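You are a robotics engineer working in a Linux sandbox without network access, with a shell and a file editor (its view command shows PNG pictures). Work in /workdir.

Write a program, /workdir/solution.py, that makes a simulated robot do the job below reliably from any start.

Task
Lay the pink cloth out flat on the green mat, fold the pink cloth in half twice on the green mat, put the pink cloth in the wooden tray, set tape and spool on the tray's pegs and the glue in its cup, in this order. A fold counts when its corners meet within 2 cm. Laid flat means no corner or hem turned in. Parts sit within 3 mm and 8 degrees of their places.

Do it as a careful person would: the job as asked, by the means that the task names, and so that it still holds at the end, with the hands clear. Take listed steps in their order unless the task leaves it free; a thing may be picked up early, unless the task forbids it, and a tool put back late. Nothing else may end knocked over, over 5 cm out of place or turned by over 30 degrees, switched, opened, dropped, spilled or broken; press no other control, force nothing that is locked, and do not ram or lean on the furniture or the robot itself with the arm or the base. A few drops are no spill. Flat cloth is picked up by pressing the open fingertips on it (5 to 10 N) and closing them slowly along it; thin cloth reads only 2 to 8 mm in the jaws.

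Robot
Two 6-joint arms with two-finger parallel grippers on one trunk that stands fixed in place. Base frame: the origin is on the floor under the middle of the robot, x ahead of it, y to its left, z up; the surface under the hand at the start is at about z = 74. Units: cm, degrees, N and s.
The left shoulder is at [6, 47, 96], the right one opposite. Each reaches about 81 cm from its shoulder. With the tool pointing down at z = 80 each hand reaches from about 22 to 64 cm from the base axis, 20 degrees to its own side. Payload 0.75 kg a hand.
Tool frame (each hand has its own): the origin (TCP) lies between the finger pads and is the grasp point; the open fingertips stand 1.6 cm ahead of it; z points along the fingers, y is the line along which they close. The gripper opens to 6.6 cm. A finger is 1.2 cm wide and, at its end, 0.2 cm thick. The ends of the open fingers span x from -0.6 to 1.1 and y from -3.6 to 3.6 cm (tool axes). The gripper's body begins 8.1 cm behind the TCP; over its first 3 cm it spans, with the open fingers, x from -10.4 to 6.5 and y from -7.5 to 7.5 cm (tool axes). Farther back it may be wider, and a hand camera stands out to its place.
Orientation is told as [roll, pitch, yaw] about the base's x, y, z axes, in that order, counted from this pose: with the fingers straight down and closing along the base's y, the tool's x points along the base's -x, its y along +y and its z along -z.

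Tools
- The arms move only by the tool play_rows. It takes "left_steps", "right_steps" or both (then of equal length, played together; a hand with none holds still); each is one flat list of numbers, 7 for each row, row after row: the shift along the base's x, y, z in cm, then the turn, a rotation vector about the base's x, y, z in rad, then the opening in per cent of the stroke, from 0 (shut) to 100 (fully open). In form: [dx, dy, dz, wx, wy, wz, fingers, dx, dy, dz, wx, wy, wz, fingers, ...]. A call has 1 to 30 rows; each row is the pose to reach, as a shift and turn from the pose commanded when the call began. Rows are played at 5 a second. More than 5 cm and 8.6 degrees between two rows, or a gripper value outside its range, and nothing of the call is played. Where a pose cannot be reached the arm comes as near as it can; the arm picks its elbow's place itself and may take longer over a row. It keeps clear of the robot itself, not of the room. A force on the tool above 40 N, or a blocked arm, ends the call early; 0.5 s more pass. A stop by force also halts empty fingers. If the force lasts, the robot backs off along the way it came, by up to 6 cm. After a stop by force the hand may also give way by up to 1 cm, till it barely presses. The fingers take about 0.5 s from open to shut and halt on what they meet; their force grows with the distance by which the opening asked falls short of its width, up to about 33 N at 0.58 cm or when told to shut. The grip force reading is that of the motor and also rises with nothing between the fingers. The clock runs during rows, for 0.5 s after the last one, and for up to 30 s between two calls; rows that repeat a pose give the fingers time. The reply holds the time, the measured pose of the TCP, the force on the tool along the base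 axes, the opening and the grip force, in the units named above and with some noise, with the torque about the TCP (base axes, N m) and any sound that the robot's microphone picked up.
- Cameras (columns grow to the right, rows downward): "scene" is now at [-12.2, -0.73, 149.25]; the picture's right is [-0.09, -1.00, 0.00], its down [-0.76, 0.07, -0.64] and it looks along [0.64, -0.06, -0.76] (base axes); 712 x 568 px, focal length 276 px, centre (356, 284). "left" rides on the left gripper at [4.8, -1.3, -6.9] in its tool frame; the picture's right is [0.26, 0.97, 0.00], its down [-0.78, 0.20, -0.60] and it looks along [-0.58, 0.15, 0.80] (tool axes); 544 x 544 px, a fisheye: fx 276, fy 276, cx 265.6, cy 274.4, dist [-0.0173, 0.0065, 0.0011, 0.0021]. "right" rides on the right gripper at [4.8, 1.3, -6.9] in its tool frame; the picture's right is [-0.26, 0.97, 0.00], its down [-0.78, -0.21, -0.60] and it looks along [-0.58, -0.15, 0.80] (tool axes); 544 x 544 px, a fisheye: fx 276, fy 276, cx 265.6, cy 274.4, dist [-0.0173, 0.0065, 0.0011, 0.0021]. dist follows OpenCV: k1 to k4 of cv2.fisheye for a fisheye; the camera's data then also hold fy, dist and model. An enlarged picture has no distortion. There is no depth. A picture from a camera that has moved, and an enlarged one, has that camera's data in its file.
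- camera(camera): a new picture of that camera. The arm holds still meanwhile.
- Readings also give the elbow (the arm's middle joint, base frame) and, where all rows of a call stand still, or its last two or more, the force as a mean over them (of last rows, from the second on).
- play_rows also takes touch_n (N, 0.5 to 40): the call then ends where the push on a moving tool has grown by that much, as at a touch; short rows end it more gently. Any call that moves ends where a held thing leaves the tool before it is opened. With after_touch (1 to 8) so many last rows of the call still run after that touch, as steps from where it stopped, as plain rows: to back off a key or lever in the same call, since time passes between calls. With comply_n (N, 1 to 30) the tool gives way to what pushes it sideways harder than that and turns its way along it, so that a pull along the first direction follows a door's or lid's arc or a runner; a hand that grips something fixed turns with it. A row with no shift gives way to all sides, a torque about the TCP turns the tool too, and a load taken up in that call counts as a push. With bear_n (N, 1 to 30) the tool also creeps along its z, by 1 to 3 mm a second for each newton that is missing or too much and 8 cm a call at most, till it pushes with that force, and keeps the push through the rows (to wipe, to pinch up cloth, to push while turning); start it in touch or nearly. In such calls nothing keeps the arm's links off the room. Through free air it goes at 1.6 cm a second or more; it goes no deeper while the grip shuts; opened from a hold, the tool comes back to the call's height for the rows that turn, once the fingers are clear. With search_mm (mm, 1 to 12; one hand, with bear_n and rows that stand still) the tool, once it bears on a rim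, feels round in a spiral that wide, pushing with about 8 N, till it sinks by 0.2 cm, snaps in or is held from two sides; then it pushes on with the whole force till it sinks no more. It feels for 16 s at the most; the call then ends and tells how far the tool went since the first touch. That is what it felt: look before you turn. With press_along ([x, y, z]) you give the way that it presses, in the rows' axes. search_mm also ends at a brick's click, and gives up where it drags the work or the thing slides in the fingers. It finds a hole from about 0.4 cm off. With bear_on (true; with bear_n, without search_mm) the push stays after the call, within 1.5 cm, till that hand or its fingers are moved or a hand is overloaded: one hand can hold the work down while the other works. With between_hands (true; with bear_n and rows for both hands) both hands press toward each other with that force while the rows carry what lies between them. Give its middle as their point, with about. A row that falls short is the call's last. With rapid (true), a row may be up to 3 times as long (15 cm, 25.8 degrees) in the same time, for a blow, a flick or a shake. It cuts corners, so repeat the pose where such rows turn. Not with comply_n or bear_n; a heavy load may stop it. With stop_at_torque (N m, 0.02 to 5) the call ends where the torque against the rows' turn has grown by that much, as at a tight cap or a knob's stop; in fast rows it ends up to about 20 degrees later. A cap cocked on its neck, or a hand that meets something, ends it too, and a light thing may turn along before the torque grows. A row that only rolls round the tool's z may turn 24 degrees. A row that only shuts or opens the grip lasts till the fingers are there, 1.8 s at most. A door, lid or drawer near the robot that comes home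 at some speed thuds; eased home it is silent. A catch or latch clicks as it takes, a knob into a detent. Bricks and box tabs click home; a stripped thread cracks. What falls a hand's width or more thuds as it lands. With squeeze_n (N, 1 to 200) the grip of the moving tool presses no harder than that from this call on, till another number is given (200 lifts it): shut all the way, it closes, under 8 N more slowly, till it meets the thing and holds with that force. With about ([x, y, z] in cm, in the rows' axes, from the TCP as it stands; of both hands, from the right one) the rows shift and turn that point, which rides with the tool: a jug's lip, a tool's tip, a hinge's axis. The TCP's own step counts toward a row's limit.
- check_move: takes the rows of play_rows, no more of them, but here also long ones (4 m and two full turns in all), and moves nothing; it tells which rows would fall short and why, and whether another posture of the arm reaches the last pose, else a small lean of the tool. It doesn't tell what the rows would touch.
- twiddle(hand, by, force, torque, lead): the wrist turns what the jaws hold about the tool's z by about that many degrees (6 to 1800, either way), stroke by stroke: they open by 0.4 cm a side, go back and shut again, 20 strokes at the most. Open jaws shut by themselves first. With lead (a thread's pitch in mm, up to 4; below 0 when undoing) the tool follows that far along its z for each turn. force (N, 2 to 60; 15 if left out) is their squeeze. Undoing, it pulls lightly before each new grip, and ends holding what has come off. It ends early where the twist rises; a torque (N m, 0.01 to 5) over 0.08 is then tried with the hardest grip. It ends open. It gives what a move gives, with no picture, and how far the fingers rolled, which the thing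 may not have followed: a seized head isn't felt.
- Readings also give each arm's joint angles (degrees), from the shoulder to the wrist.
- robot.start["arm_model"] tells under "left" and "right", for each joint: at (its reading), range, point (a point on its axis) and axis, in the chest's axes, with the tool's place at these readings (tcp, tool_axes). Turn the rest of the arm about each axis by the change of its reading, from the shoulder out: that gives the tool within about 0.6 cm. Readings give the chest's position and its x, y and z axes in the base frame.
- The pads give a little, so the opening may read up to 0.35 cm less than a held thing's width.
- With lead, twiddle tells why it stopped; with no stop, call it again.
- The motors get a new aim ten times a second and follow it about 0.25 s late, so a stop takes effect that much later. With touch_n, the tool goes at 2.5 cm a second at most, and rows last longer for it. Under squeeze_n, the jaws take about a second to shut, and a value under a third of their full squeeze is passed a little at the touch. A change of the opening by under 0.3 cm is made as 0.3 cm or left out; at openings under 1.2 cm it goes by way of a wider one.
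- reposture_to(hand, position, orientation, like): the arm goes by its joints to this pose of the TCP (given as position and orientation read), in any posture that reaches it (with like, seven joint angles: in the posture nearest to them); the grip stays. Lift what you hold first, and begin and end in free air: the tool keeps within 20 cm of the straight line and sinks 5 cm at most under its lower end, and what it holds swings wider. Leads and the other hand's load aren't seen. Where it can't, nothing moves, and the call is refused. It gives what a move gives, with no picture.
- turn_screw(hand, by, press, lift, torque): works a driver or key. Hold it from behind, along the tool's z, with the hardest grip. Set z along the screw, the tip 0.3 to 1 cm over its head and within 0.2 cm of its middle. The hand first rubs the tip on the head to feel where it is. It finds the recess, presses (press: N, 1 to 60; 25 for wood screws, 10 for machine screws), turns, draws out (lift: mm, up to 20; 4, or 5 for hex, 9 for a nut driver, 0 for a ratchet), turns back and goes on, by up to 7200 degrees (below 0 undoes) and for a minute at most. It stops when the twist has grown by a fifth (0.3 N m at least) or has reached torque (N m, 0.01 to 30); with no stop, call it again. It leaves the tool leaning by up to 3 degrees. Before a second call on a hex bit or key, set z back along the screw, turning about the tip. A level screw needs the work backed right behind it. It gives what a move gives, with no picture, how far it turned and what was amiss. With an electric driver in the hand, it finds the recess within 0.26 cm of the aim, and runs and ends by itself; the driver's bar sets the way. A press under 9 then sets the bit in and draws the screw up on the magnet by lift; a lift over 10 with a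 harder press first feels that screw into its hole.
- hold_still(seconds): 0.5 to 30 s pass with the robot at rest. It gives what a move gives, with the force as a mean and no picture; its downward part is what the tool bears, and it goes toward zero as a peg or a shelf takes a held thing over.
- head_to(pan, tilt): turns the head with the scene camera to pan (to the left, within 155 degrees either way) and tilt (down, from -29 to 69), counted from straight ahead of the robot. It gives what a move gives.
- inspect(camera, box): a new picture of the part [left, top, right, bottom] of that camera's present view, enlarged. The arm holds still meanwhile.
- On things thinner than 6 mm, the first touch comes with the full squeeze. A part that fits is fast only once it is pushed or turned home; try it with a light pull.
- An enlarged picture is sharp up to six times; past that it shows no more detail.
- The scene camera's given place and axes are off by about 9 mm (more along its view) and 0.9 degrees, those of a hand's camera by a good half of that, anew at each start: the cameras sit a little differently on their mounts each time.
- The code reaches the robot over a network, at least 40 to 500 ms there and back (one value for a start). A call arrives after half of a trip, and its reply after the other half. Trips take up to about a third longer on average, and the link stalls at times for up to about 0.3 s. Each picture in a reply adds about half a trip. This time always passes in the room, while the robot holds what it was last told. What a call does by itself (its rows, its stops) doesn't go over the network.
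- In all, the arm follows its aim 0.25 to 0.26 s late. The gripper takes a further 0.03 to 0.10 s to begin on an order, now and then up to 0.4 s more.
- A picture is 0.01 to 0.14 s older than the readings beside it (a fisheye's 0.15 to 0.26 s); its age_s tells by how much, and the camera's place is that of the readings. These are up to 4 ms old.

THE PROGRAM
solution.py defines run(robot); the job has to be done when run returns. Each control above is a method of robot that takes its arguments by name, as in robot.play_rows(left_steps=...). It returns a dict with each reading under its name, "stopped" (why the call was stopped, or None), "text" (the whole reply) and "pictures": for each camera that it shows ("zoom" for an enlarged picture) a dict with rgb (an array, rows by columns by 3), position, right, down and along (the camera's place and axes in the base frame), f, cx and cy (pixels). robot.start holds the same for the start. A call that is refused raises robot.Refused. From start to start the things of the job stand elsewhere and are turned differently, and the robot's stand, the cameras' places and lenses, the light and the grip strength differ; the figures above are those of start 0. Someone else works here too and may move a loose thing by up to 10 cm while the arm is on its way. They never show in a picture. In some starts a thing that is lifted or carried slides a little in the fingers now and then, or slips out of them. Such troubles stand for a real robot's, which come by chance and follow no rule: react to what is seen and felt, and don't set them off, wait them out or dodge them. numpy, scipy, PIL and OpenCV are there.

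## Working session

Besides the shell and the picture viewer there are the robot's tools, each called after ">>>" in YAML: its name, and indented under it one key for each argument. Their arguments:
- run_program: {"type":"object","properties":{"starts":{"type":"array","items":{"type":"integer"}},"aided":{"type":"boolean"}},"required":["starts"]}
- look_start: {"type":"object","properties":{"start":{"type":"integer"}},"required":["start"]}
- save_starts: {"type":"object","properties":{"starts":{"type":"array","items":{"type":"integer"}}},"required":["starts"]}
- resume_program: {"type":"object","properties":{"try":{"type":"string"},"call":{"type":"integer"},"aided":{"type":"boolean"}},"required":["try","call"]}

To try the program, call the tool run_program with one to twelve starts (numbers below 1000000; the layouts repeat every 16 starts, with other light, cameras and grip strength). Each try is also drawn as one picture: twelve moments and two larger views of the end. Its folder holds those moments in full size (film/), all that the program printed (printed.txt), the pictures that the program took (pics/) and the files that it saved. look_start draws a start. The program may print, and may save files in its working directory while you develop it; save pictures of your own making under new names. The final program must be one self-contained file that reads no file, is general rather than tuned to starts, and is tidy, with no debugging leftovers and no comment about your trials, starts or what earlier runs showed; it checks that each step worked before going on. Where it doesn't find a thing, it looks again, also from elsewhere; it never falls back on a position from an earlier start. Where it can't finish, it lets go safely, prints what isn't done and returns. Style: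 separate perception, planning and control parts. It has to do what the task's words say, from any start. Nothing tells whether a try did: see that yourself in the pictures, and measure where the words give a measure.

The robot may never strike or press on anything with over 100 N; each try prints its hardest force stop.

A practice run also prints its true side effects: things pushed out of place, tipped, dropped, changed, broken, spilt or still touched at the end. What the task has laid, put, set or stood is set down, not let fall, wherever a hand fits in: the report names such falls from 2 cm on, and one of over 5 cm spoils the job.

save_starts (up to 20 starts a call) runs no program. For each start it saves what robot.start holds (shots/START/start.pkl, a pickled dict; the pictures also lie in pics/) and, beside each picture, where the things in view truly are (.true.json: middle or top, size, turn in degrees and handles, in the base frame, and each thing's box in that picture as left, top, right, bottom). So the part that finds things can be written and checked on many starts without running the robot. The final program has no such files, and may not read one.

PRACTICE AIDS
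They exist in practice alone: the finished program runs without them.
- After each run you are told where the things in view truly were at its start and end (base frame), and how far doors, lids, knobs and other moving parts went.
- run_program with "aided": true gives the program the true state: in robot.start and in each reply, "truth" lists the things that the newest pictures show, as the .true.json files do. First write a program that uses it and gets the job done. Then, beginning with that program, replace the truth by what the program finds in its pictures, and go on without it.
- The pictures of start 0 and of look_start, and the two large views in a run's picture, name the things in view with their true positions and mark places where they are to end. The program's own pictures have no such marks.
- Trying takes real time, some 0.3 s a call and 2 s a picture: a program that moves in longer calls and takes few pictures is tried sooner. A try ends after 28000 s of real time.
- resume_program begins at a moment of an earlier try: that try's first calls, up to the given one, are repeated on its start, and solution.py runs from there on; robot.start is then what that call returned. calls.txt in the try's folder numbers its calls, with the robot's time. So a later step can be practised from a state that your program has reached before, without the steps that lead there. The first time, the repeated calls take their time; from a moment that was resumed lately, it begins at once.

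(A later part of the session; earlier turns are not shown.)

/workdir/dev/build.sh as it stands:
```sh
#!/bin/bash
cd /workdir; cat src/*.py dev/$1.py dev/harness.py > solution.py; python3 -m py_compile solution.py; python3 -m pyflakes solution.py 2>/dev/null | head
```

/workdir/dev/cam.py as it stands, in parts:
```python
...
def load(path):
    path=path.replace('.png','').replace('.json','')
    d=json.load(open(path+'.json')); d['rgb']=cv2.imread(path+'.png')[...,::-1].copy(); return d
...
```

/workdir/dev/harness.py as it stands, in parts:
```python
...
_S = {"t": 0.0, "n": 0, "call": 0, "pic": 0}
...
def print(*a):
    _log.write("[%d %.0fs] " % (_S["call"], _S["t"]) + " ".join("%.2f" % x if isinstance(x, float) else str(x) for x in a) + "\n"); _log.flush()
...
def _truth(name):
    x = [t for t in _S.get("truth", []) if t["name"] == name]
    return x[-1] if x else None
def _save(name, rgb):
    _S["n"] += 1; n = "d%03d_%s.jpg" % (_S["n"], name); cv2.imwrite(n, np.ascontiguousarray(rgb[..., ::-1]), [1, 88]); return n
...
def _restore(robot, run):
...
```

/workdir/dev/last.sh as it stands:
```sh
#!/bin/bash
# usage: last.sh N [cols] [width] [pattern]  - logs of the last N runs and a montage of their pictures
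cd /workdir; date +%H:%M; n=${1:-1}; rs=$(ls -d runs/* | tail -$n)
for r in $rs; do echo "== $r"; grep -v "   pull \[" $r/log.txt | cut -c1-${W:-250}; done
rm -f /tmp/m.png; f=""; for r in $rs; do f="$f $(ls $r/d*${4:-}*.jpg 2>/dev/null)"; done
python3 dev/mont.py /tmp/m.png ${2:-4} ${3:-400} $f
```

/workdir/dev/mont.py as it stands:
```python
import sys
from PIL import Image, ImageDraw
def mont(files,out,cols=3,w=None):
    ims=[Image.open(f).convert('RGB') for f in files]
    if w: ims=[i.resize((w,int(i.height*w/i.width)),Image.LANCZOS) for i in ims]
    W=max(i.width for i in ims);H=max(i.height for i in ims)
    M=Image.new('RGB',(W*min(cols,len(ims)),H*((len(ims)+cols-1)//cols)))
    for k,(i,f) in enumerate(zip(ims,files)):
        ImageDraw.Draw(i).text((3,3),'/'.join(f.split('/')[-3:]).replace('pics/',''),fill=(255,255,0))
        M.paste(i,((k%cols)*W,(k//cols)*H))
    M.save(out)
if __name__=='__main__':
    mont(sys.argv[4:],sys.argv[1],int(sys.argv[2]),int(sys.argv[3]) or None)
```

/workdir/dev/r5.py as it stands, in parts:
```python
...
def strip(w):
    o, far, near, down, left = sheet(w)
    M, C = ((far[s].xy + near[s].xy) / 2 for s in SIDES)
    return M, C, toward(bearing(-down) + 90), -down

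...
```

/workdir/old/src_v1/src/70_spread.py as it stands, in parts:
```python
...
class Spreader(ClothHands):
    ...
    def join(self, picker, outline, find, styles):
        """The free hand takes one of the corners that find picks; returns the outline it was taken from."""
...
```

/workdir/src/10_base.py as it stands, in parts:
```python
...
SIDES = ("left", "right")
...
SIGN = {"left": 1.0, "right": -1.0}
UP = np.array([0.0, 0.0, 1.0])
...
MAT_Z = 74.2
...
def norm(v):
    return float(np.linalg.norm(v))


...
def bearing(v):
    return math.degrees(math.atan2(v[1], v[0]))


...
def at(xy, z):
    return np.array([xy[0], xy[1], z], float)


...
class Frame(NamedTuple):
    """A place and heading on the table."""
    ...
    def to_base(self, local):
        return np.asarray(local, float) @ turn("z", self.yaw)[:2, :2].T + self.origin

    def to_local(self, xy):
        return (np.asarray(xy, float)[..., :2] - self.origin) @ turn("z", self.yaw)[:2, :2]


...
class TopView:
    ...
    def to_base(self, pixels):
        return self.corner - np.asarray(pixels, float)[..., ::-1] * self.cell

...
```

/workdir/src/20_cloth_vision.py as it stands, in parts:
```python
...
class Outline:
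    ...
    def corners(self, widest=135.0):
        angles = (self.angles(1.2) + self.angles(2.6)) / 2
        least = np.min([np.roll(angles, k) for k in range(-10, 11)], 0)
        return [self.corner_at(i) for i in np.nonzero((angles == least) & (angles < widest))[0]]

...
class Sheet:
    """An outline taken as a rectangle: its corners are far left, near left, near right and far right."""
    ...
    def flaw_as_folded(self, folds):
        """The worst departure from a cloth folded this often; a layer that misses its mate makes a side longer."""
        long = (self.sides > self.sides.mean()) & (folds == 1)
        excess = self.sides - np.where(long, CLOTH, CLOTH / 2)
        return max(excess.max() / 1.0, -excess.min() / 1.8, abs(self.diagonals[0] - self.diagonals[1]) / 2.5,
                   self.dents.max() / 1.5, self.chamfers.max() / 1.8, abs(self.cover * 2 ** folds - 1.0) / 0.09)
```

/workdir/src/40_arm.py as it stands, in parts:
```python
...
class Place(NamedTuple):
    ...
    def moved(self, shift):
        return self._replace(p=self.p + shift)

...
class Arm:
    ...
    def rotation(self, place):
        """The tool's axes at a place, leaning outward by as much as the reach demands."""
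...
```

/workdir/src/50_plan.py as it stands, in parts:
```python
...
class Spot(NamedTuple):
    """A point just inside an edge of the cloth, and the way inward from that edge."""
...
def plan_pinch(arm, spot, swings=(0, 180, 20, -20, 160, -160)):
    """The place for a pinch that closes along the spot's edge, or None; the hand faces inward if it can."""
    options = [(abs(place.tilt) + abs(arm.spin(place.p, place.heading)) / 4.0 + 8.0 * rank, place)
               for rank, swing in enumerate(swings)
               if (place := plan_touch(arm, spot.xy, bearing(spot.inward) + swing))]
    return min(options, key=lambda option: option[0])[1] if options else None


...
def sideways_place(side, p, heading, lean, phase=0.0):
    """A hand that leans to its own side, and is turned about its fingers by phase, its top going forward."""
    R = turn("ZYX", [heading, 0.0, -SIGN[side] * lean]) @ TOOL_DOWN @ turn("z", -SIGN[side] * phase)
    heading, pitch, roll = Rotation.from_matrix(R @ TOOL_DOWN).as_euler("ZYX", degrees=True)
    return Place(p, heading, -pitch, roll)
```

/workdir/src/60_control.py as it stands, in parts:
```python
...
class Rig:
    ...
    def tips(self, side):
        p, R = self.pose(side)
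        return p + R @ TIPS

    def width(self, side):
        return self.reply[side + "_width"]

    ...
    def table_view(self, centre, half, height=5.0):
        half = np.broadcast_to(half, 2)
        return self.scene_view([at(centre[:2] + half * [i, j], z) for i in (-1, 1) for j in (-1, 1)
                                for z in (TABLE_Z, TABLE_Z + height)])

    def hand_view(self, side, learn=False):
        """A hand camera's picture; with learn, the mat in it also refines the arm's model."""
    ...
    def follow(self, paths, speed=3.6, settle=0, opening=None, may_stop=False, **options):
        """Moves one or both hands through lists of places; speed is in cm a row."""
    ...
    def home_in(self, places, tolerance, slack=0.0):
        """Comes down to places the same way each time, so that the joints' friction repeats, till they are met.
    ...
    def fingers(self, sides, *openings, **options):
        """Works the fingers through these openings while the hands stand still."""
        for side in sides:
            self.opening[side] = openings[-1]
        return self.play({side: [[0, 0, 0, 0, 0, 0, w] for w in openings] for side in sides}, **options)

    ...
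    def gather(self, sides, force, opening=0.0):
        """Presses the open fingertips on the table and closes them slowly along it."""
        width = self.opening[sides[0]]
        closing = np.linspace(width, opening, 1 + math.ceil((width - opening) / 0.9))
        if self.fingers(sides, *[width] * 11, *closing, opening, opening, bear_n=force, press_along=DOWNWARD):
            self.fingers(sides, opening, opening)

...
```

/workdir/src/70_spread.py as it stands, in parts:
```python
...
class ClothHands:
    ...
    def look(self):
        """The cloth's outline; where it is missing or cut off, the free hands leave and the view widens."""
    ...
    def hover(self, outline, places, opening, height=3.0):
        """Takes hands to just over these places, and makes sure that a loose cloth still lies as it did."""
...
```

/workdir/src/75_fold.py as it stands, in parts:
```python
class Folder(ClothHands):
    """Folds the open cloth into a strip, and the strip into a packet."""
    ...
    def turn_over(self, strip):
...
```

```bash
cd /workdir && cat > dev/r13.py <<'EOF'

def hv(rig, side, name="hv"):
    v = rig.hand_view(side); _save(name, v.rgb); return v

def wide(rig, name="wide", c=(45.0, -5.0), half=(24.0, 24.0), h=10.0):
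    _save(name, rig.table_view(np.array(c), half, h).rgb)

def run(robot):
    q = open("/workdir/dev/queue").read().strip().split("\n"); open("/workdir/dev/queue", "w").write("\n".join(q[1:]))
    src, cmd = q[0].split(" ", 1)
    rig = _restore(robot, src); w = Folder(rig, 1.0); print(q[0]); eval(cmd)

def order(w):
    sh = Sheet(w.look(), w.rig.mat)
    c = np.array(_truth("pink cloth")["own_corners"])[:, :2] + _S["shift"]; _S["order"] = [int(np.argmin(np.linalg.norm(c - p, axis=1))) for p in sh.corners]
    print("corner errors", (sh.corners - c[_S["order"]]).round(1).tolist()); return sh

def tc(rig, text, save=False):
    v = rig.table_view(np.array([44.0, -4.0]), (20.0, 22.0), 16.0)
    if save: _save("wide", v.rgb)
    c = (np.array(_truth("pink cloth")["own_corners"]) + at(_S["shift"], -74.3))[_S["order"]]
    print("  TC", text, "far-near L", c[0] - c[1], "R", c[3] - c[2], "near-tips", [(c[k] - rig.tips(s) + [0, 0, 74.3]).round(1) for s, k in zip(SIDES, (1, 2))], "far", c[0], c[3], [rig.width(s) for s in SIDES])

def arches(w, along=5.5, inside=2.4, close=3.4, force=6.0, lean=55.0, width=4.2, bite=2.4, tail=2.0, low=0.35, pics=True, go=True):
    rig = w.rig; sh = order(w)
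    F = {s: Frame(sh.corners[k], bearing(sh.inwards[j]) + SIGN[s] * 90.0) for s, k, j in (("left", 1, 0), ("right", 2, 2))}
    P = lambda s, x, d: F[s].to_base([x, -SIGN[s] * d])
    places = {s: plan_pinch(rig.arms[s], Spot(P(s, along, inside), sh.inwards[j]), [0]) for s, j in zip(SIDES, (0, 2))}
    w.hover(sh.outline, places, 6.2)
    rig.home_in({s: p.moved(0.5 * UP) for s, p in places.items()}, 0.25, slack=0.4)
    rig.gather(SIDES, force, close)
    X = {s: F[s].to_local(rig.tips(s))[0] for s in SIDES}; print("X", X)
    def blade(s, x, depth, height, width=width):
        place = sideways_place(s, at(P(s, x, depth), MAT_Z + height), F[s].yaw, lean)
        across = rig.arms[s].rotation(place)[:, 1]
        return place.moved(across * np.sign(across[2]) * width / 2)
    rig.follow({s: [rig.place(s).moved(5 * UP)] for s in SIDES}, speed=1.5)
    rig.follow({s: [blade(s, X[s], -5.0, 5.0), blade(s, X[s], -3.0, 1.2), blade(s, X[s], -1.5, low)] for s in SIDES}, opening=width, speed=2.0, settle=2)
    rig.follow({s: [blade(s, X[s], -1.5, low)] for s in SIDES}, speed=1.0, settle=1)
    print("before", [rig.tips(s) - blade(s, X[s], -1.5, low).p for s in SIDES]); tc(rig, "arches", pics)
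    if pics: hv(rig, "left"); hv(rig, "right")
    rig.follow({s: [blade(s, X[s], bite + 0.1, low)] for s in SIDES}, speed=0.8, settle=1, may_stop=True); tc(rig, "in")
    if pics: hv(rig, "left"); hv(rig, "right")
    rig.follow({s: [blade(s, tail, bite + 0.1, low + 0.2)] for s in SIDES}, speed=0.8, settle=1, may_stop=True); tc(rig, "slid")
    rig.follow({s: [blade(s, tail, bite + 0.1, low + 0.3, wd) for wd in (2.0, 1.0)] for s in SIDES}, opening=2.0, speed=0.8)
    if rig.fingers(SIDES, 0.0): rig.fingers(SIDES, 0.0)
    tc(rig, "shut")
    if pics: hv(rig, "left"); hv(rig, "right")
    if not go: return
    w.BITES = {"left": bite, "right": bite}; w.TAIL = tail
    w.turn_over(sh); tc(rig, "free"); Sheet(w.look(), rig.mat).flaw_as_folded(1)
EOF
echo '049 arches(w)' > dev/queue; dev/build.sh r13; echo '_ZOOM=True' >> dev/r13.py; dev/build.sh r13
```

```text
(no output)
```

>>> resume_program:
  try: "049_start7"
  call: 63
  aided: true

```text
start 7: the program ran to its end; ended at 208 s after 34 calls; force stops 0; side effects: none; picture: runs/115_start7/film.png
truly, at the start (base frame, cm): pink cloth middle [47.5, 32.1, 76.5], its own corners [[36.7, 33.5, 74.3], [43.6, 27.7, 74.1], [43.6, 23.8, 74.6], [50.9, 37.3, 74.1]], 20% lying open; green mat top [49.0, -10.0, 74.2], turned -90.0 degrees; wooden tray top [56.0, -47.0, 74.5], turned -90.0 degrees; narrow green tape roll middle [29.9, -39.7, 74.8], turned -175.0 degrees; copper wire spool middle [30.6, -46.9, 76.0], turned 172.0 degrees; small white glue bottle middle [30.0, -54.9, 78.7], turned -167.0 degrees; wooden tray middle [51.5, -47.0, 75.7], turned -90.0 degrees
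truly, at the end (base frame, cm): pink cloth middle [44.8, -7.0, 74.4], its own corners [[52.8, 10.1, 75.0], [53.0, 10.6, 74.3], [53.3, -24.2, 74.3], [52.3, -23.7, 75.9]], 51% lying open; green mat top [49.0, -10.0, 74.2], turned -90.0 degrees; wooden tray top [56.0, -47.0, 74.5], turned -90.0 degrees; narrow green tape roll middle [29.9, -39.7, 74.8], turned -175.0 degrees; copper wire spool middle [30.6, -46.9, 76.0], turned 172.0 degrees; small white glue bottle middle [30.0, -54.9, 78.7], turned -167.0 degrees; wooden tray middle [51.5, -47.0, 75.7], turned -90.0 degrees
```

```bash
cd /workdir && W=260 dev/last.sh 1 4 480
```

```text
02:43
== runs/115_start7
[1 152s] 049 arches(w)
[2 152s]   look d001_scene.jpg cover 0.98 [[27.6, 11.0, 74.5], [62.9, 11.0, 74.3], [62.8, -24.1, 74.6], [28.7, -23.4, 74.3]] 0.98
[2 152s] corner errors [[-0.8, -0.2], [0.2, -0.2], [-0.2, -0.6], [0.7, 0.2]]
[6 169s] X {'left': np.float64(5.739472456370534), 'right': np.float64(6.067021760408941)}
[9 177s] before [array([ 0.02, -0.01,  0.13]), array([0.03, 0.02, 0.22])]
[10 177s]   TC arches far-near L [33.8 -0.1 -0.4] R [33.3 -1.2  0. ] near-tips [array([-5.4, -0.1, -1.7]), array([-6.1,  1. , -2.2])] far [61.55 12.79  0.  ] [ 61.45 -22.61   0.  ] [4.16, 4.21]
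[14 180s]   TC in far-near L [33.  -0.1  0. ] R [33.  -1.2  0. ] near-tips [array([-4.9,  3.9, -1.8]), array([-6.5, -2.2, -1.9])] far [61.45 12.79  0.  ] [ 61.45 -22.61   0.  ] [4.16, 4.16]
[18 183s]   TC slid far-near L [34.6  0.7 -1.7] R [34.3 -2.  -1.3] near-tips [array([-2.4,  3.1, -0.7]), array([-2.4, -3. , -1. ])] far [61.45 12.79  0.  ] [ 61.45 -22.61   0.  ] [4.16, 4.21]
[21 186s]   TC shut far-near L [34.3  0.6 -2.2] R [34.5 -1.7 -1.5] near-tips [array([-2.4,  2.1,  1.3]), array([-3.1, -1.6,  0.5])] far [61.45 12.79  0.  ] [ 61.45 -22.61   0.  ] [0.18, 0.18]
[23 186s] STAGE turn_over [0.18, 0.18]
[25 191s]   look d009_scene.jpg cover 0.56 [[27.5, 8.6, 91.8], [53.2, 10.6, 74.3], [53.0, -24.1, 74.3], [27.2, -21.9, 91.4]] 0.76
[33 207s]   TC free far-near L [ 0.2  0.5 -0.7] R [ 1.  -0.5 -1.6] near-tips [array([ 19.3, -30.9, -28.1]), array([ 18.8,  21.4, -26.9])] far [52.65 12.49  0.  ] [ 52.95 -22.31   0.  ] [1.17, 1.17]
[34 207s]   look d011_scene.jpg cover 0.50 [[52.8, 10.1, 75.0], [53.0, 10.6, 74.3], [53.3, -24.2, 74.3], [52.3, -23.7, 75.9]] 0.51
[34 207s]   folded? 1 flaw 0.36 cover 0.497 sides [17.51 35.22 17.17 34.94] diag [38.68 39.58] dents [0.04 0.11 0.06 0.22] cham [0.36 0.51 0.11 0.51] ext 20.6 mid [44.14 -5.07] TRUE gap 2.0 far-near L [ 0.2  0.5 -0.7] R [ 1.  -0.5 -1.6]
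[34 207s] real time 111
```

View /tmp/m.png

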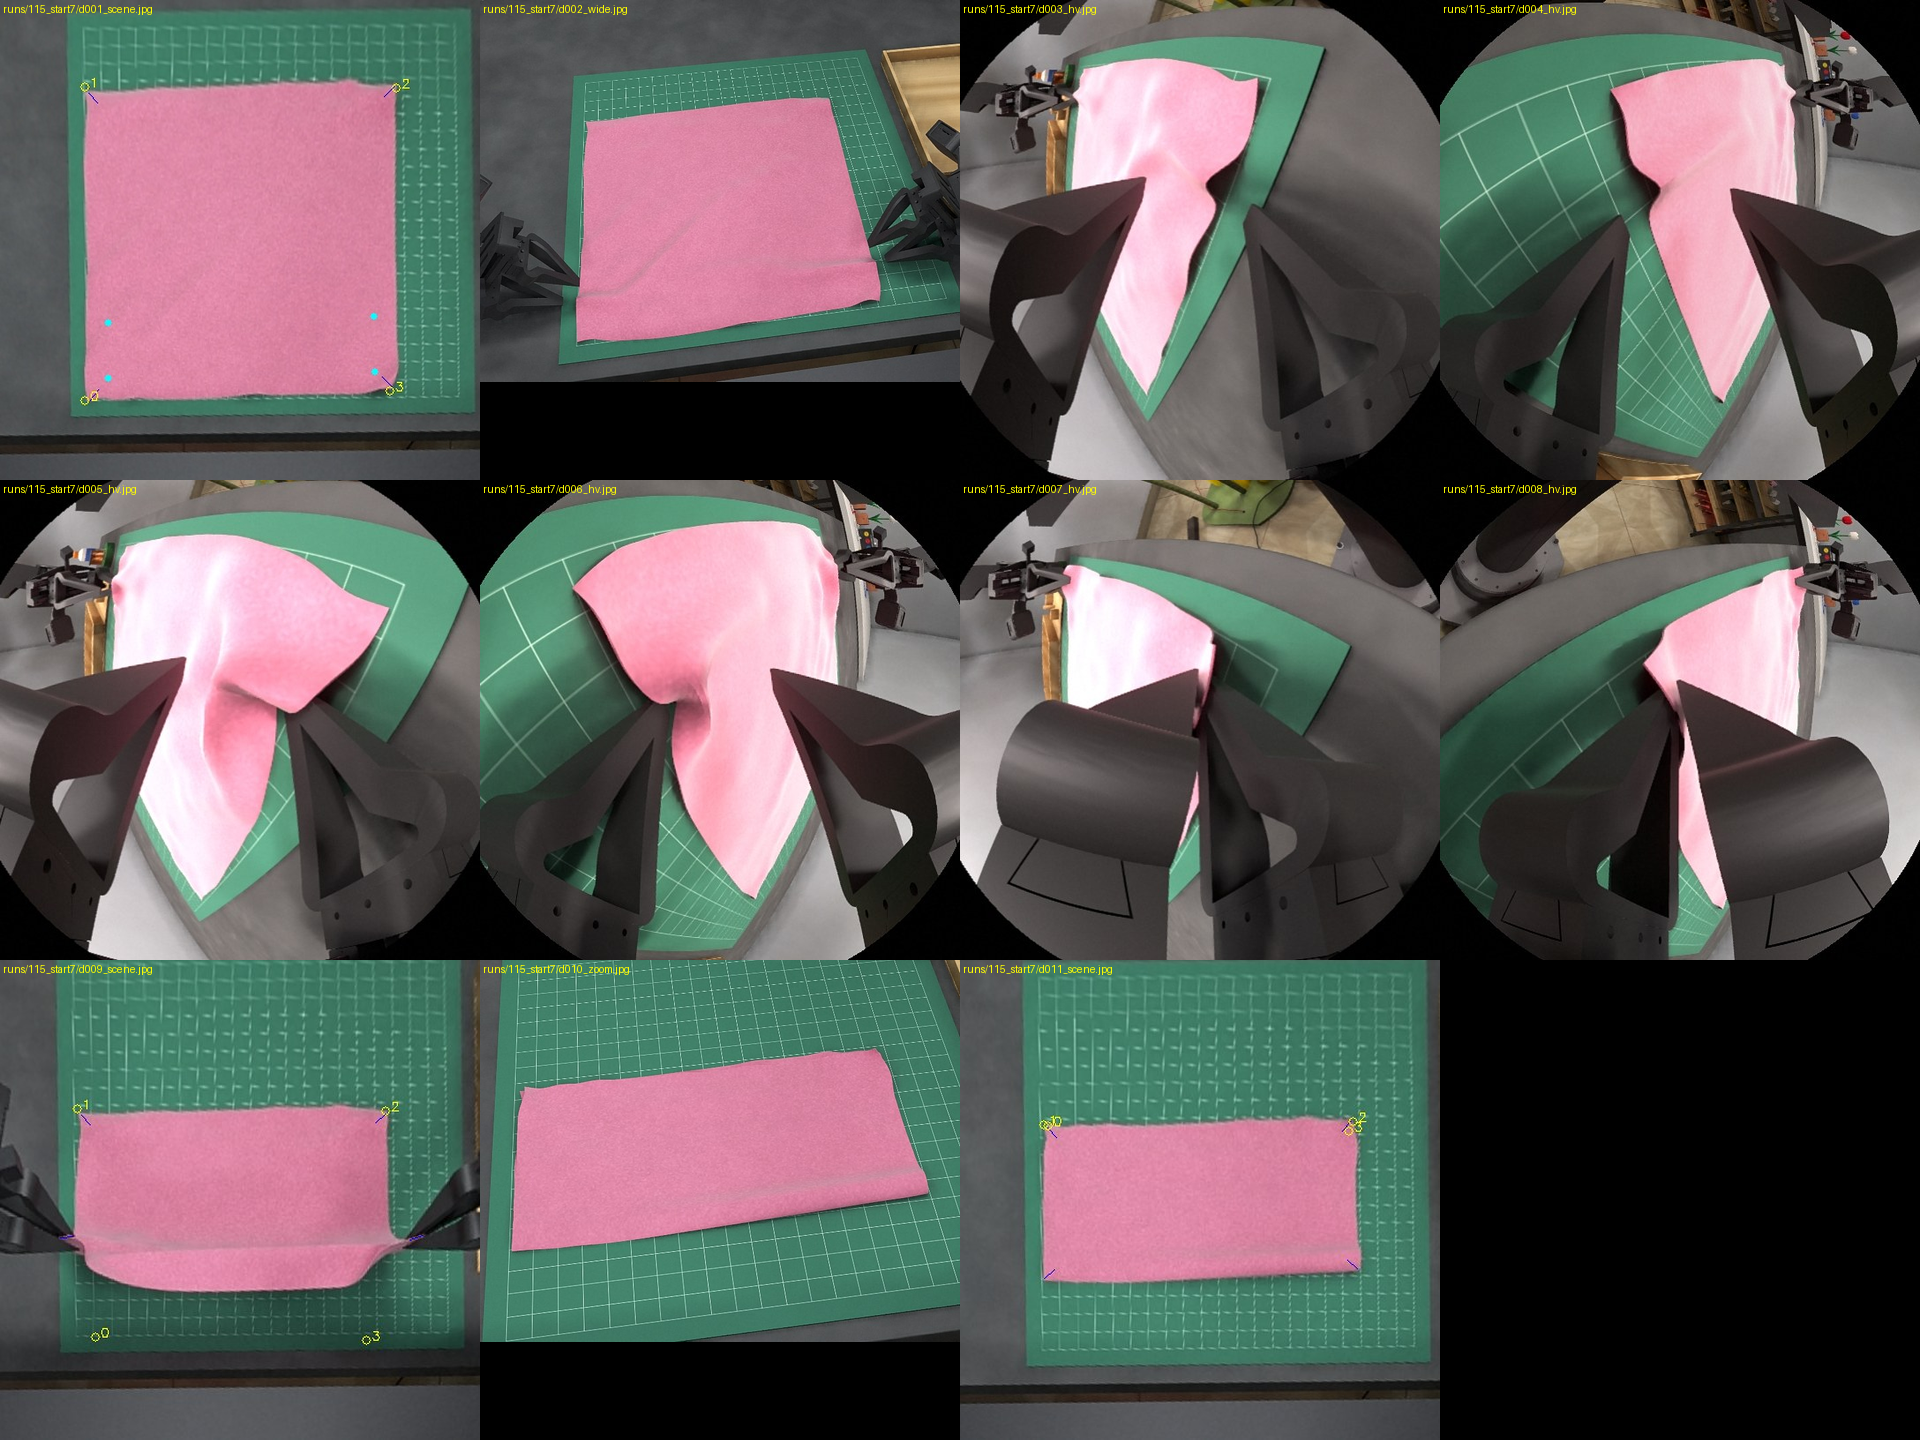

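```bash
cd /workdir && python3 dev/mont.py /tmp/a.png 8 250 runs/114_start3/d0*.jpg; python3 dev/mont.py /tmp/b.png 7 285 runs/114_start4/d0*.jpg; grep -v "look d" runs/114_start4/log.txt | cut -c1-200 | head -42; grep -v "look d" runs/114_start0/log.txt | cut -c1-200 | sed -n 10,32p
```

```text
[18 20s] calibrated Frame(origin=array([43.14, -4.95]), yaw=0.0) [-0.86  0.05] [5, 5] {'left': 0.0, 'right': 0.0}
[20 24s]    ends [] hems []
[20 24s] STAGE find_diagonal [6.59, 6.59]
[25 36s]   take [('left', array([37.76, 36.69]), 23, 0)] -> True [0.25, 6.59]
[25 36s] STAGE trail [0.25, 6.59]
[36 71s]   take [('right', array([53.13,  6.03]), 41, 40)] -> True [6.19, 0.22]
[36 71s] STAGE trail [6.19, 0.22]
[47 104s]   take [('left', array([54.62, -2.68]), -60, 34)] -> True [0.18, 6.16]
[47 104s] STAGE trail [0.18, 6.16]
[54 126s]   take [('right', array([47.97,  5.13]), 37, 26)] -> True [0.18, 0.25]
[54 126s] STAGE lay_out [0.18, 0.25]
[56 132s]    stretched 21.8 -> 21.8
[59 139s]    ends [-137] hems [(-137, np.float64(7.5)), (-8, np.float64(22.9))]
[64 157s]   take [('left', array([39.92,  6.56]), -59, 0)] -> True [0.22, 0.25]
[65 161s]    stretched 28.9 -> 29.9
[68 168s]    ends [] hems [(8, np.float64(9.6)), (3, np.float64(9.9)), (2, np.float64(16.3))]
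[73 180s]   take [('right', array([51.66,  1.07]), 47, 24)] -> True [0.22, 0.4]
[75 186s]    stretched 19.1 -> 19.0
[80 196s]    STOP stopped in row 5 (left hand): the force on the tool passed its limit at 40 N (the readings are from after the stop); the commanded pose is now the measured one
[80 196s] spreading: stopped in row 5 (left hand): the force on the tool passed its limit at 40 N (the readings are from after the stop); the commanded pose is now the measured one
[83 201s]    ends [] hems [(131, np.float64(21.3))]
[83 201s] STAGE find_diagonal [6.23, 6.19]
[88 219s]   take [('right', array([47.75, -7.89]), 98, 0)] -> True [6.23, 0.25]
[88 219s] STAGE trail [6.23, 0.25]
[94 234s] spreading: the hand found no hold
[97 236s]    ends [] hems []
[97 236s] STAGE find_diagonal [6.23, 6.26]
[102 254s]   take [('right', array([54.21, -6.09]), 83, 22)] -> True [6.23, 0.36]
[102 254s] STAGE trail [6.23, 0.36]
[108 269s] spreading: the hand found no hold
[111 271s]    ends [] hems [(71, np.float64(10.9)), (61, np.float64(17.5)), (65, np.float64(19.8))]
[111 271s] STAGE find_diagonal [6.23, 6.23]
[116 288s]   take [('right', array([ 61.6 , -21.68]), 87, 26)] -> True [6.23, 0.25]
[116 288s] STAGE trail [6.23, 0.25]
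[127 319s]   take [('left', array([48.08, -6.67]), -77, 32)] -> True [0.22, 6.19]
[127 319s] STAGE trail [0.22, 6.19]
[134 346s]   take [('right', array([44.15, -6.16]), 104, 0)] -> True [0.22, 0.25]
[134 346s] STAGE lay_out [0.22, 0.25]
[135 350s]    stretched 31.8 -> 31.8
[138 357s]    ends [-3] hems [(-141, np.float64(6.4)), (-3, np.float64(8.1)), (122, np.float64(11.5)), (1, np.float64(12.0))]
[143 370s]   take [('left', array([46.59,  8.81]), -59, 0)] -> True [1.12, 0.25]
[144 374s]    stretched 28.3 -> 29.3
[44 113s]    stretched 31.9 -> 31.9
[47 120s]    ends [4, 1, 7] hems [(4, np.float64(7.2)), (1, np.float64(9.2)), (7, np.float64(10.6)), (-5, np.float64(12.1))]
[52 134s]   take [('right', array([48.75, -2.97]), 47, 10)] -> True [0.19, 0.19]
[54 142s]    stretched 24.1 -> 24.2
[57 149s]    ends [-180, -6] hems [(-180, np.float64(2.1)), (-6, np.float64(8.9)), (-10, np.float64(11.1)), (1, np.float64(12.2))]
[60 156s]   flat? False flaw 7.33 cover 0.717 sides [25.47 35.21 25.93 32.81] diag [43.31 41.9 ] dents [0.25 0.47 0.12 0.91] cham [-0.31  0.03  0.38  0.74] ext 25.5 mid [51.87 -1.21] TRUE open 0.69 si
[60 156s]    ends [-180, -3] hems [(-180, np.float64(2.3)), (-3, np.float64(4.4)), (90, np.float64(9.7)), (-85, np.float64(11.4))]
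[60 156s] STAGE lay_from_end [6.19, 6.19]
[65 175s]   take [('left', array([49.08, 13.37]), -92, 0), ('right', array([ 49.03, -16.05]), 94, 0)] -> False [0.23, 0.0]
[65 175s] spreading: a side hem is not in the hand
[68 180s]   flat? False flaw 10.98 cover 0.647 sides [20.73 35.05 24.84 33.03] diag [41.39 40.4 ] dents [0.2  0.38 0.16 0.82] cham [ 0.06 -0.09  0.68  1.11] ext 25.7 mid [52.95 -0.84] TRUE open 0.63 s
[68 180s]    ends [-180, 0] hems [(-180, np.float64(2.7)), (0, np.float64(5.8))]
[68 180s] STAGE lay_from_end [6.23, 6.23]
[73 195s]   take [('left', array([51.99, 13.6 ]), -88, 2), ('right', array([ 51.7 , -15.72]), 96, 0)] -> True [0.27, 0.23]
[74 198s]    stretched 29.8 -> 30.8
[81 214s] STAGE pull [2.47, 2.55]
[81 214s]    slides {'left': (array([44.37,  8.15]), array([26.77, 12.52])), 'right': (array([ 46.2 , -22.37]), array([ 27.28, -19.74]))}
[87 231s]   flat? False flaw 14.07 cover 0.681 sides [31.02 35.8  16.71 34.11] diag [39.71 43.64] dents [0.57 0.12 0.47 0.06] cham [ 0.79  1.57 -0.35 -0.21] ext 24.1 mid [37.18 -5.59] TRUE open 0.68 s
[87 231s]    ends [-25, 178] hems [(178, np.float64(1.7)), (-25, np.float64(4.0)), (72, np.float64(9.8))]
[87 231s] STAGE lay_from_end [0.0, 0.0]
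[92 247s]   take [('left', array([45.81,  7.45]), -115, 0), ('right', array([ 32.87, -19.43]), 74, 0)] -> True [0.23, 0.27]
[93 250s]    stretched 29.7 -> 30.7
[100 265s] STAGE pull [2.51, 2.43]
```

View /tmp/a.png

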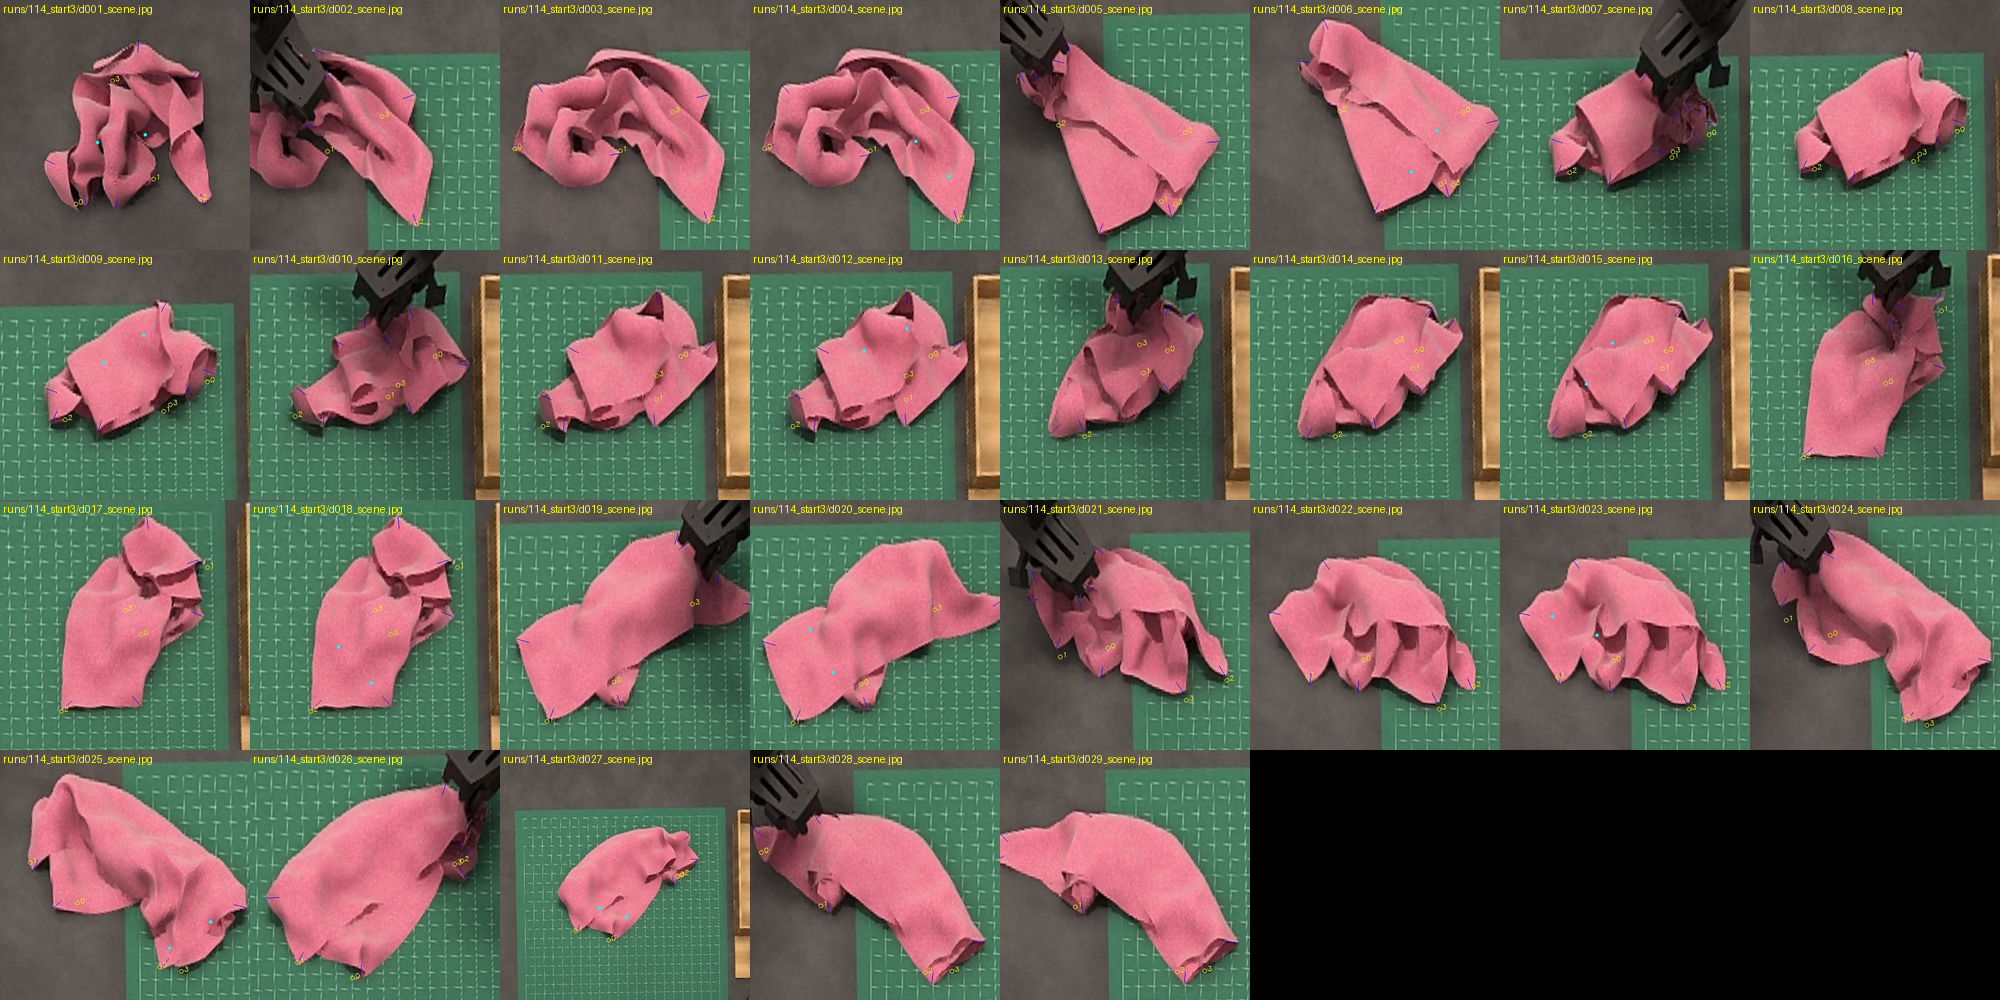

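View /tmp/b.png

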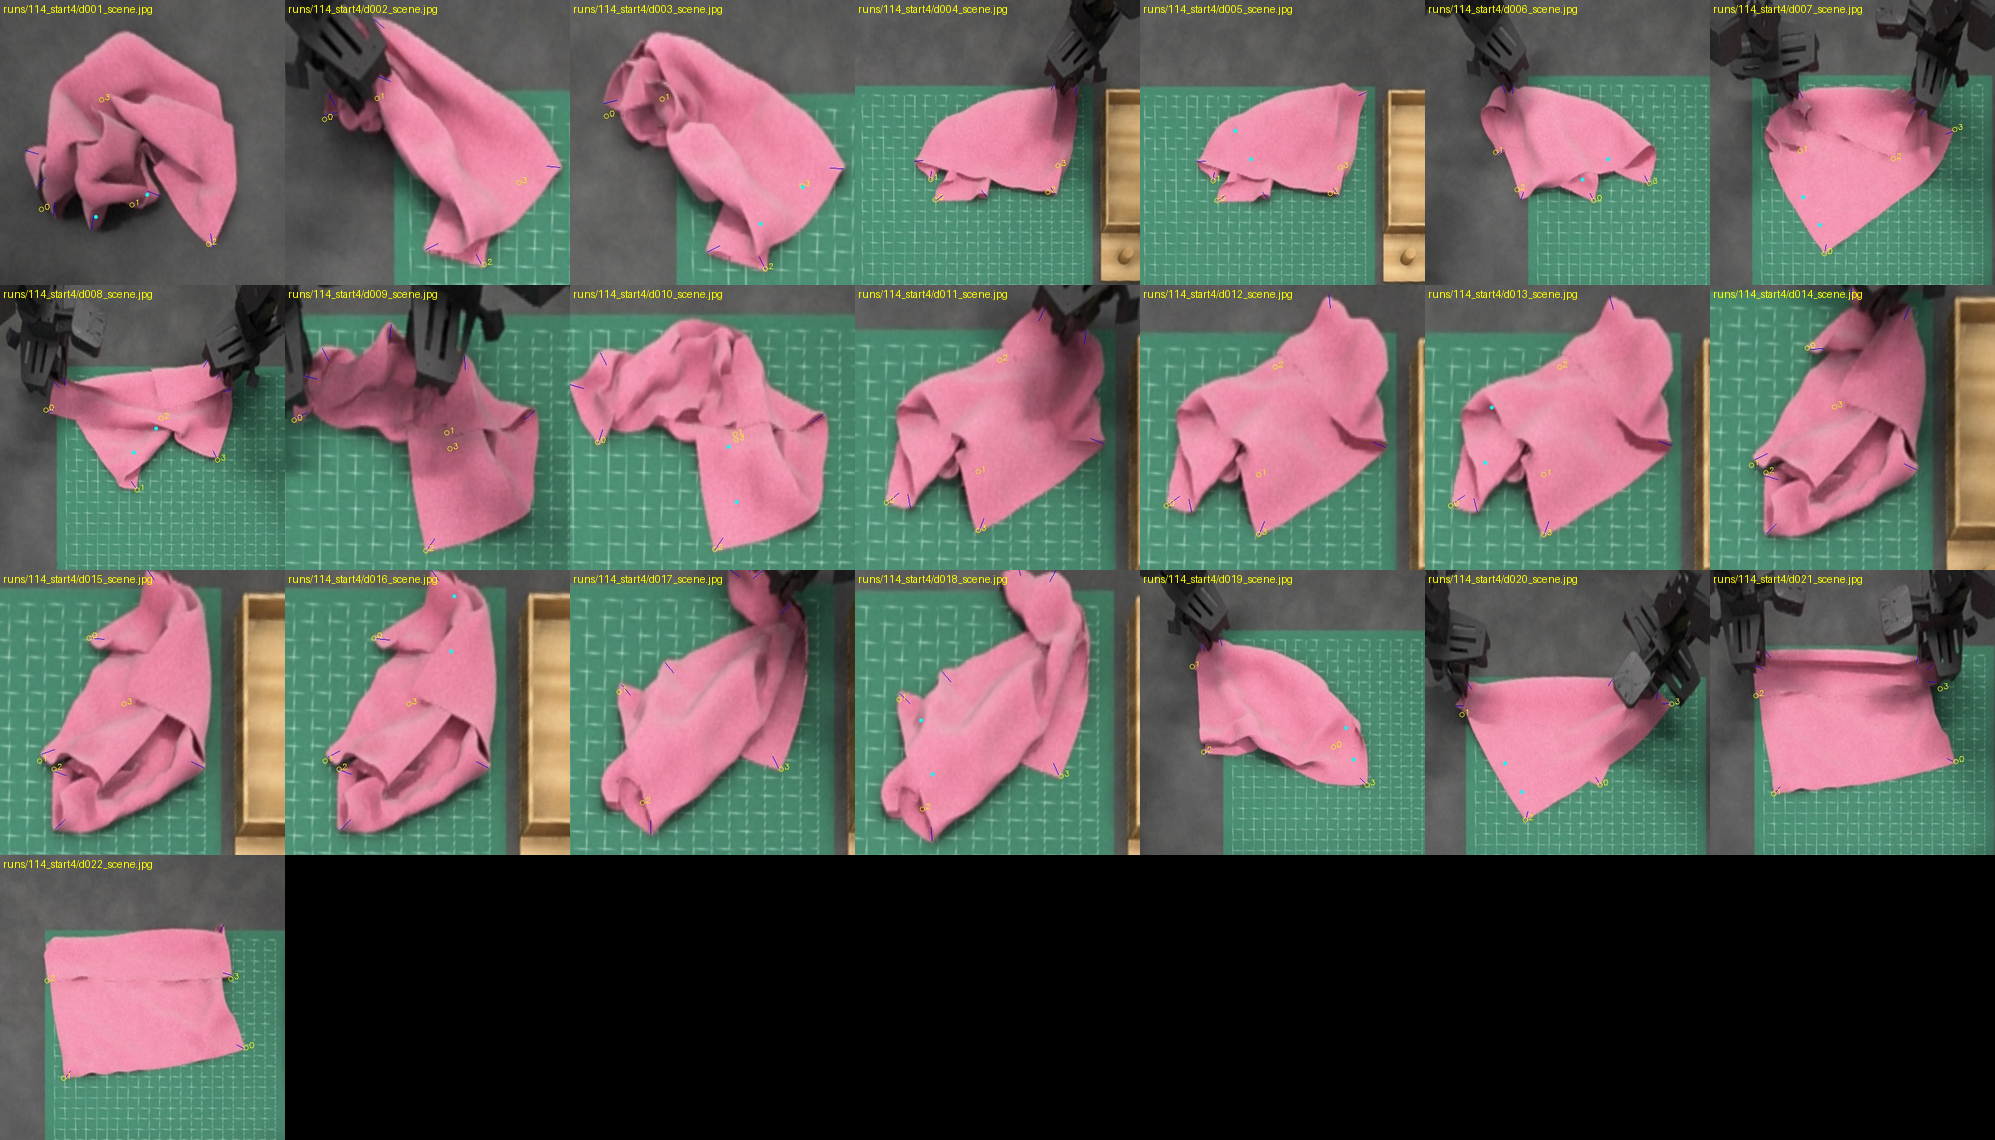

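```bash
cd /workdir && cat dev/load.py; sed -n 1,175p src/10_base.py; ls runs/114_start1/pics | head -50; python3 - <<'EOF'
import pickle,glob
f=sorted(glob.glob('shots/*/start.pkl'))[0]
d=pickle.load(open(f,'rb')); print(d['arm_model']['left']['range'])
EOF
```

```text
import glob,json,pickle,cv2,numpy as np
exec(''.join(open(f).read() for f in sorted(glob.glob('/workdir/src/*.py'))))
np.set_printoptions(precision=2,suppress=True,linewidth=200)
def pic(path):
    d=json.load(open(path[:-4]+'.json')); d['rgb']=cv2.imread(path)[...,::-1]; return d
def save(path,rgb): cv2.imwrite(path,np.ascontiguousarray(rgb[...,::-1]))
def state(folder):
    d=pickle.load(open(folder+'/state.pkl','rb')); arms={}
    for s in SIDES: arms[s]=Arm.__new__(Arm); arms[s].__dict__.update(d['arms'][s])
    sc=View.__new__(View); sc.__dict__.update(d['scene'])
    return arms,Frame(*d['mat']),sc,d['shift']
"""Spread, fold and stow a cloth, then set tape, spool and glue on the tray's fittings.

Parts: geometry, perception, arm model, planning, control, and the steps of the job.
Units are cm, degrees and N in the base frame; joint angles are in radians.
"""
import copy
import itertools
import math
from typing import NamedTuple

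import cv2
import numpy as np
from scipy.optimize import least_squares
from scipy.spatial.transform import Rotation

SIDES = ("left", "right")
OTHER = {"left": "right", "right": "left"}
SIGN = {"left": 1.0, "right": -1.0}
UP = np.array([0.0, 0.0, 1.0])
DOWNWARD = [0, 0, -1]

TABLE_Z = 74.0
MAT_Z = 74.2
MAT_HALF = 23.0                  # the mat's lines are 2 cm apart and end 2 cm inside its edge
CLOTH = 35.0                     # the side of the square cloth
STROKE = 6.6
TIP_AHEAD = 1.6                  # from the TCP to the fingertips
TIP_CORNER_X = 0.93              # tool x of the fingertip corner that the hand camera sees
TIPS = np.array([0.35, 0.0, TIP_AHEAD])
TOOL_DOWN = np.diag([-1.0, 1.0, -1.0])


class Trouble(Exception):
    """A step did not go as planned and has to be looked at again."""


class Spoilt(Exception):
    """The cloth has lost its shape or place and has to be spread out afresh."""


# ======================================================================== geometry

def norm(v):
    return float(np.linalg.norm(v))


def unit(v):
    return np.asarray(v, float) / max(norm(v), 1e-9)


def wrap(angle, period=360.0):
    return (angle + period / 2) % period - period / 2


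def bearing(v):
    return math.degrees(math.atan2(v[1], v[0]))


def toward(angle):
    return np.array([math.cos(math.radians(angle)), math.sin(math.radians(angle))])


def cross2(a, b):
    return a[..., 0] * b[..., 1] - a[..., 1] * b[..., 0]


def at(xy, z):
    return np.array([xy[0], xy[1], z], float)


def turn(axes, angles):
    return Rotation.from_euler(axes, angles, degrees=True).as_matrix()


def turn_by(vector):
    return Rotation.from_rotvec(vector).as_matrix()


def turn_vector(matrix):
    return Rotation.from_matrix(matrix).as_rotvec()


class Frame(NamedTuple):
    """A place and heading on the table."""
    origin: np.ndarray
    yaw: float

    def to_base(self, local):
        return np.asarray(local, float) @ turn("z", self.yaw)[:2, :2].T + self.origin

    def to_local(self, xy):
        return (np.asarray(xy, float)[..., :2] - self.origin) @ turn("z", self.yaw)[:2, :2]


class View:
    """A picture with its camera's lens and pose."""

    def __init__(self, picture):
        self.rgb = np.ascontiguousarray(picture["rgb"])
        self.p = np.array(picture["position"], float)
        axes = np.array([picture["right"], picture["down"], picture["along"]], float).T
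        self.R = Rotation.from_matrix(axes).as_matrix()
        self.f = float(picture["f"])
        self.centre = np.array([picture["cx"], picture["cy"]], float) - 0.5
        fisheye = picture.get("model") == "fisheye"
        self.lens = [*np.asarray(picture["dist"], float)[::-1], 1.0] if fisheye else None

    def posed(self, p, R):
        view = copy.copy(self)
        view.p, view.R = p, R
        return view

    def rays(self, pixels):
        m = (np.asarray(pixels, float) - self.centre) / self.f
        radius = np.maximum(np.linalg.norm(m, axis=-1, keepdims=True), 1e-9)
        angle = np.arctan(radius)
        if self.lens is not None:
            for _ in range(8):
                angle = radius / np.polyval(self.lens, angle * angle)
        return np.concatenate([m / radius * np.sin(angle), np.cos(angle)], -1) @ self.R.T

    def on_level(self, pixels, z):
        rays = self.rays(pixels)
        return (self.p + rays * ((z - self.p[2]) / np.minimum(rays[..., 2:], -1e-3)))[..., :2]

    def pixels(self, points):
        q = (np.asarray(points, float) - self.p) @ self.R
        if self.lens is None:
            return q[..., :2] / np.maximum(q[..., 2:], 1e-3) * self.f + self.centre
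        radius = np.maximum(np.linalg.norm(q[..., :2], axis=-1, keepdims=True), 1e-9)
        angle = np.arctan2(radius, q[..., 2:])
        return q[..., :2] / radius * angle * np.polyval(self.lens, angle * angle) * self.f + self.centre

    def shows(self, points):
        """Which points lie within the picture, and within a fisheye's circle."""
        pixels = self.pixels(points)
        inside = np.all((pixels > 4) & (pixels < np.array(self.rgb.shape[1::-1]) - 5), -1)
        return inside & (self.lens is None or np.linalg.norm(pixels - self.centre, axis=-1) < 1.05 * self.f)

    def sample(self, image, points):
        uv = self.pixels(points).astype(np.float32)
        return cv2.remap(image, uv[..., 0], uv[..., 1], cv2.INTER_LINEAR)


class TopView:
    """A square of one level, redrawn from above: far is up and left is left."""

    def __init__(self, view, centre, half, z, cell=0.1):
        self.corner, self.cell = np.asarray(centre[:2], float) + half, cell
        steps = np.arange(int(2 * half / cell)) * cell
        x, y = np.meshgrid(self.corner[0] - steps, self.corner[1] - steps, indexing="ij")
        self.points = np.stack([x, y, np.full_like(x, z)], -1)
        self.rgb = view.sample(view.rgb, self.points)

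    def to_base(self, pixels):
        return self.corner - np.asarray(pixels, float)[..., ::-1] * self.cell

    def to_pixels(self, xy):
        return ((self.corner - np.asarray(xy, float)[..., :2]) / self.cell)[..., ::-1]


# ======================================================================== perception: mat and fingers

def colour_mask(rgb, hues, saturation, value, blur=1.0):
    """Pixels with a hue (0 to 180, may wrap round) in this range and enough colour and light."""
    h, s, v = cv2.split(cv2.cvtColor(cv2.GaussianBlur(rgb, (0, 0), blur), cv2.COLOR_RGB2HSV))
    within = (h.astype(int) - hues[0]) % 180 <= (hues[1] - hues[0]) % 180
    return (within & (s >= saturation) & (v >= value)).astype(np.uint8)


def disc(size):
    return cv2.getStructuringElement(cv2.MORPH_ELLIPSE, (size, size))


def largest_contour(mask):
000_left.json
000_left.png
000_right.json
000_right.png
000_scene.json
000_scene.png
002_scene.json
002_scene.png
003_zoom.json
003_zoom.png
005_left.json
005_left.png
006_right.json
006_right.png
009_left.json
009_left.png
010_right.json
010_right.png
012_left.json
012_left.png
013_right.json
013_right.png
016_left.json
016_left.png
017_right.json
017_right.png
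019_left.json
019_left.png
020_right.json
020_right.png
023_zoom.json
023_zoom.png
025_zoom.json
025_zoom.png
034_zoom.json
034_zoom.png
038_zoom.json
038_zoom.png
041_zoom.json
041_zoom.png
044_zoom.json
044_zoom.png
052_zoom.json
052_zoom.png
054_zoom.json
054_zoom.png
064_zoom.json
064_zoom.png
067_zoom.json
067_zoom.png
[[-175.0, 175.0], [-104.0, 70.0], [0.0, 0.0], [2.0, 178.0], [-175.0, 175.0], [-105.0, 126.0], [-175.0, 175.0]]
```

```bash
cd /workdir && python3 - <<'EOF'
import re
s=open('dev/r13.py').read()
s=s.replace('''    w.BITES = {"left": bite, "right": bite}; w.TAIL = tail
    w.turn_over(sh); tc(rig, "free"); Sheet(w.look(), rig.mat).flaw_as_folded(1)''','''    w.BITES = {"left": bite, "right": bite}; w.TAIL = tail
    w.turn_over(sh); tc(rig, "free"); Sheet(w.look(), rig.mat).flaw_as_folded(folds)''').replace("pics=True, go=True","pics=True, go=True, folds=1")
s=s.replace('''    print("corner errors", (sh''','''    if sh.cover < 0.6: o = np.argsort(-c[:, 0]); _S["order"] = [o[0], o[2], o[3], o[1]]
    print("corner errors", (sh''')
open('dev/r13.py','w').write(s)
EOF
echo '049 arches(w, folds=2, force=8.0, inside=3.0)' > dev/queue; dev/build.sh r13
```

```text
(no output)
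```

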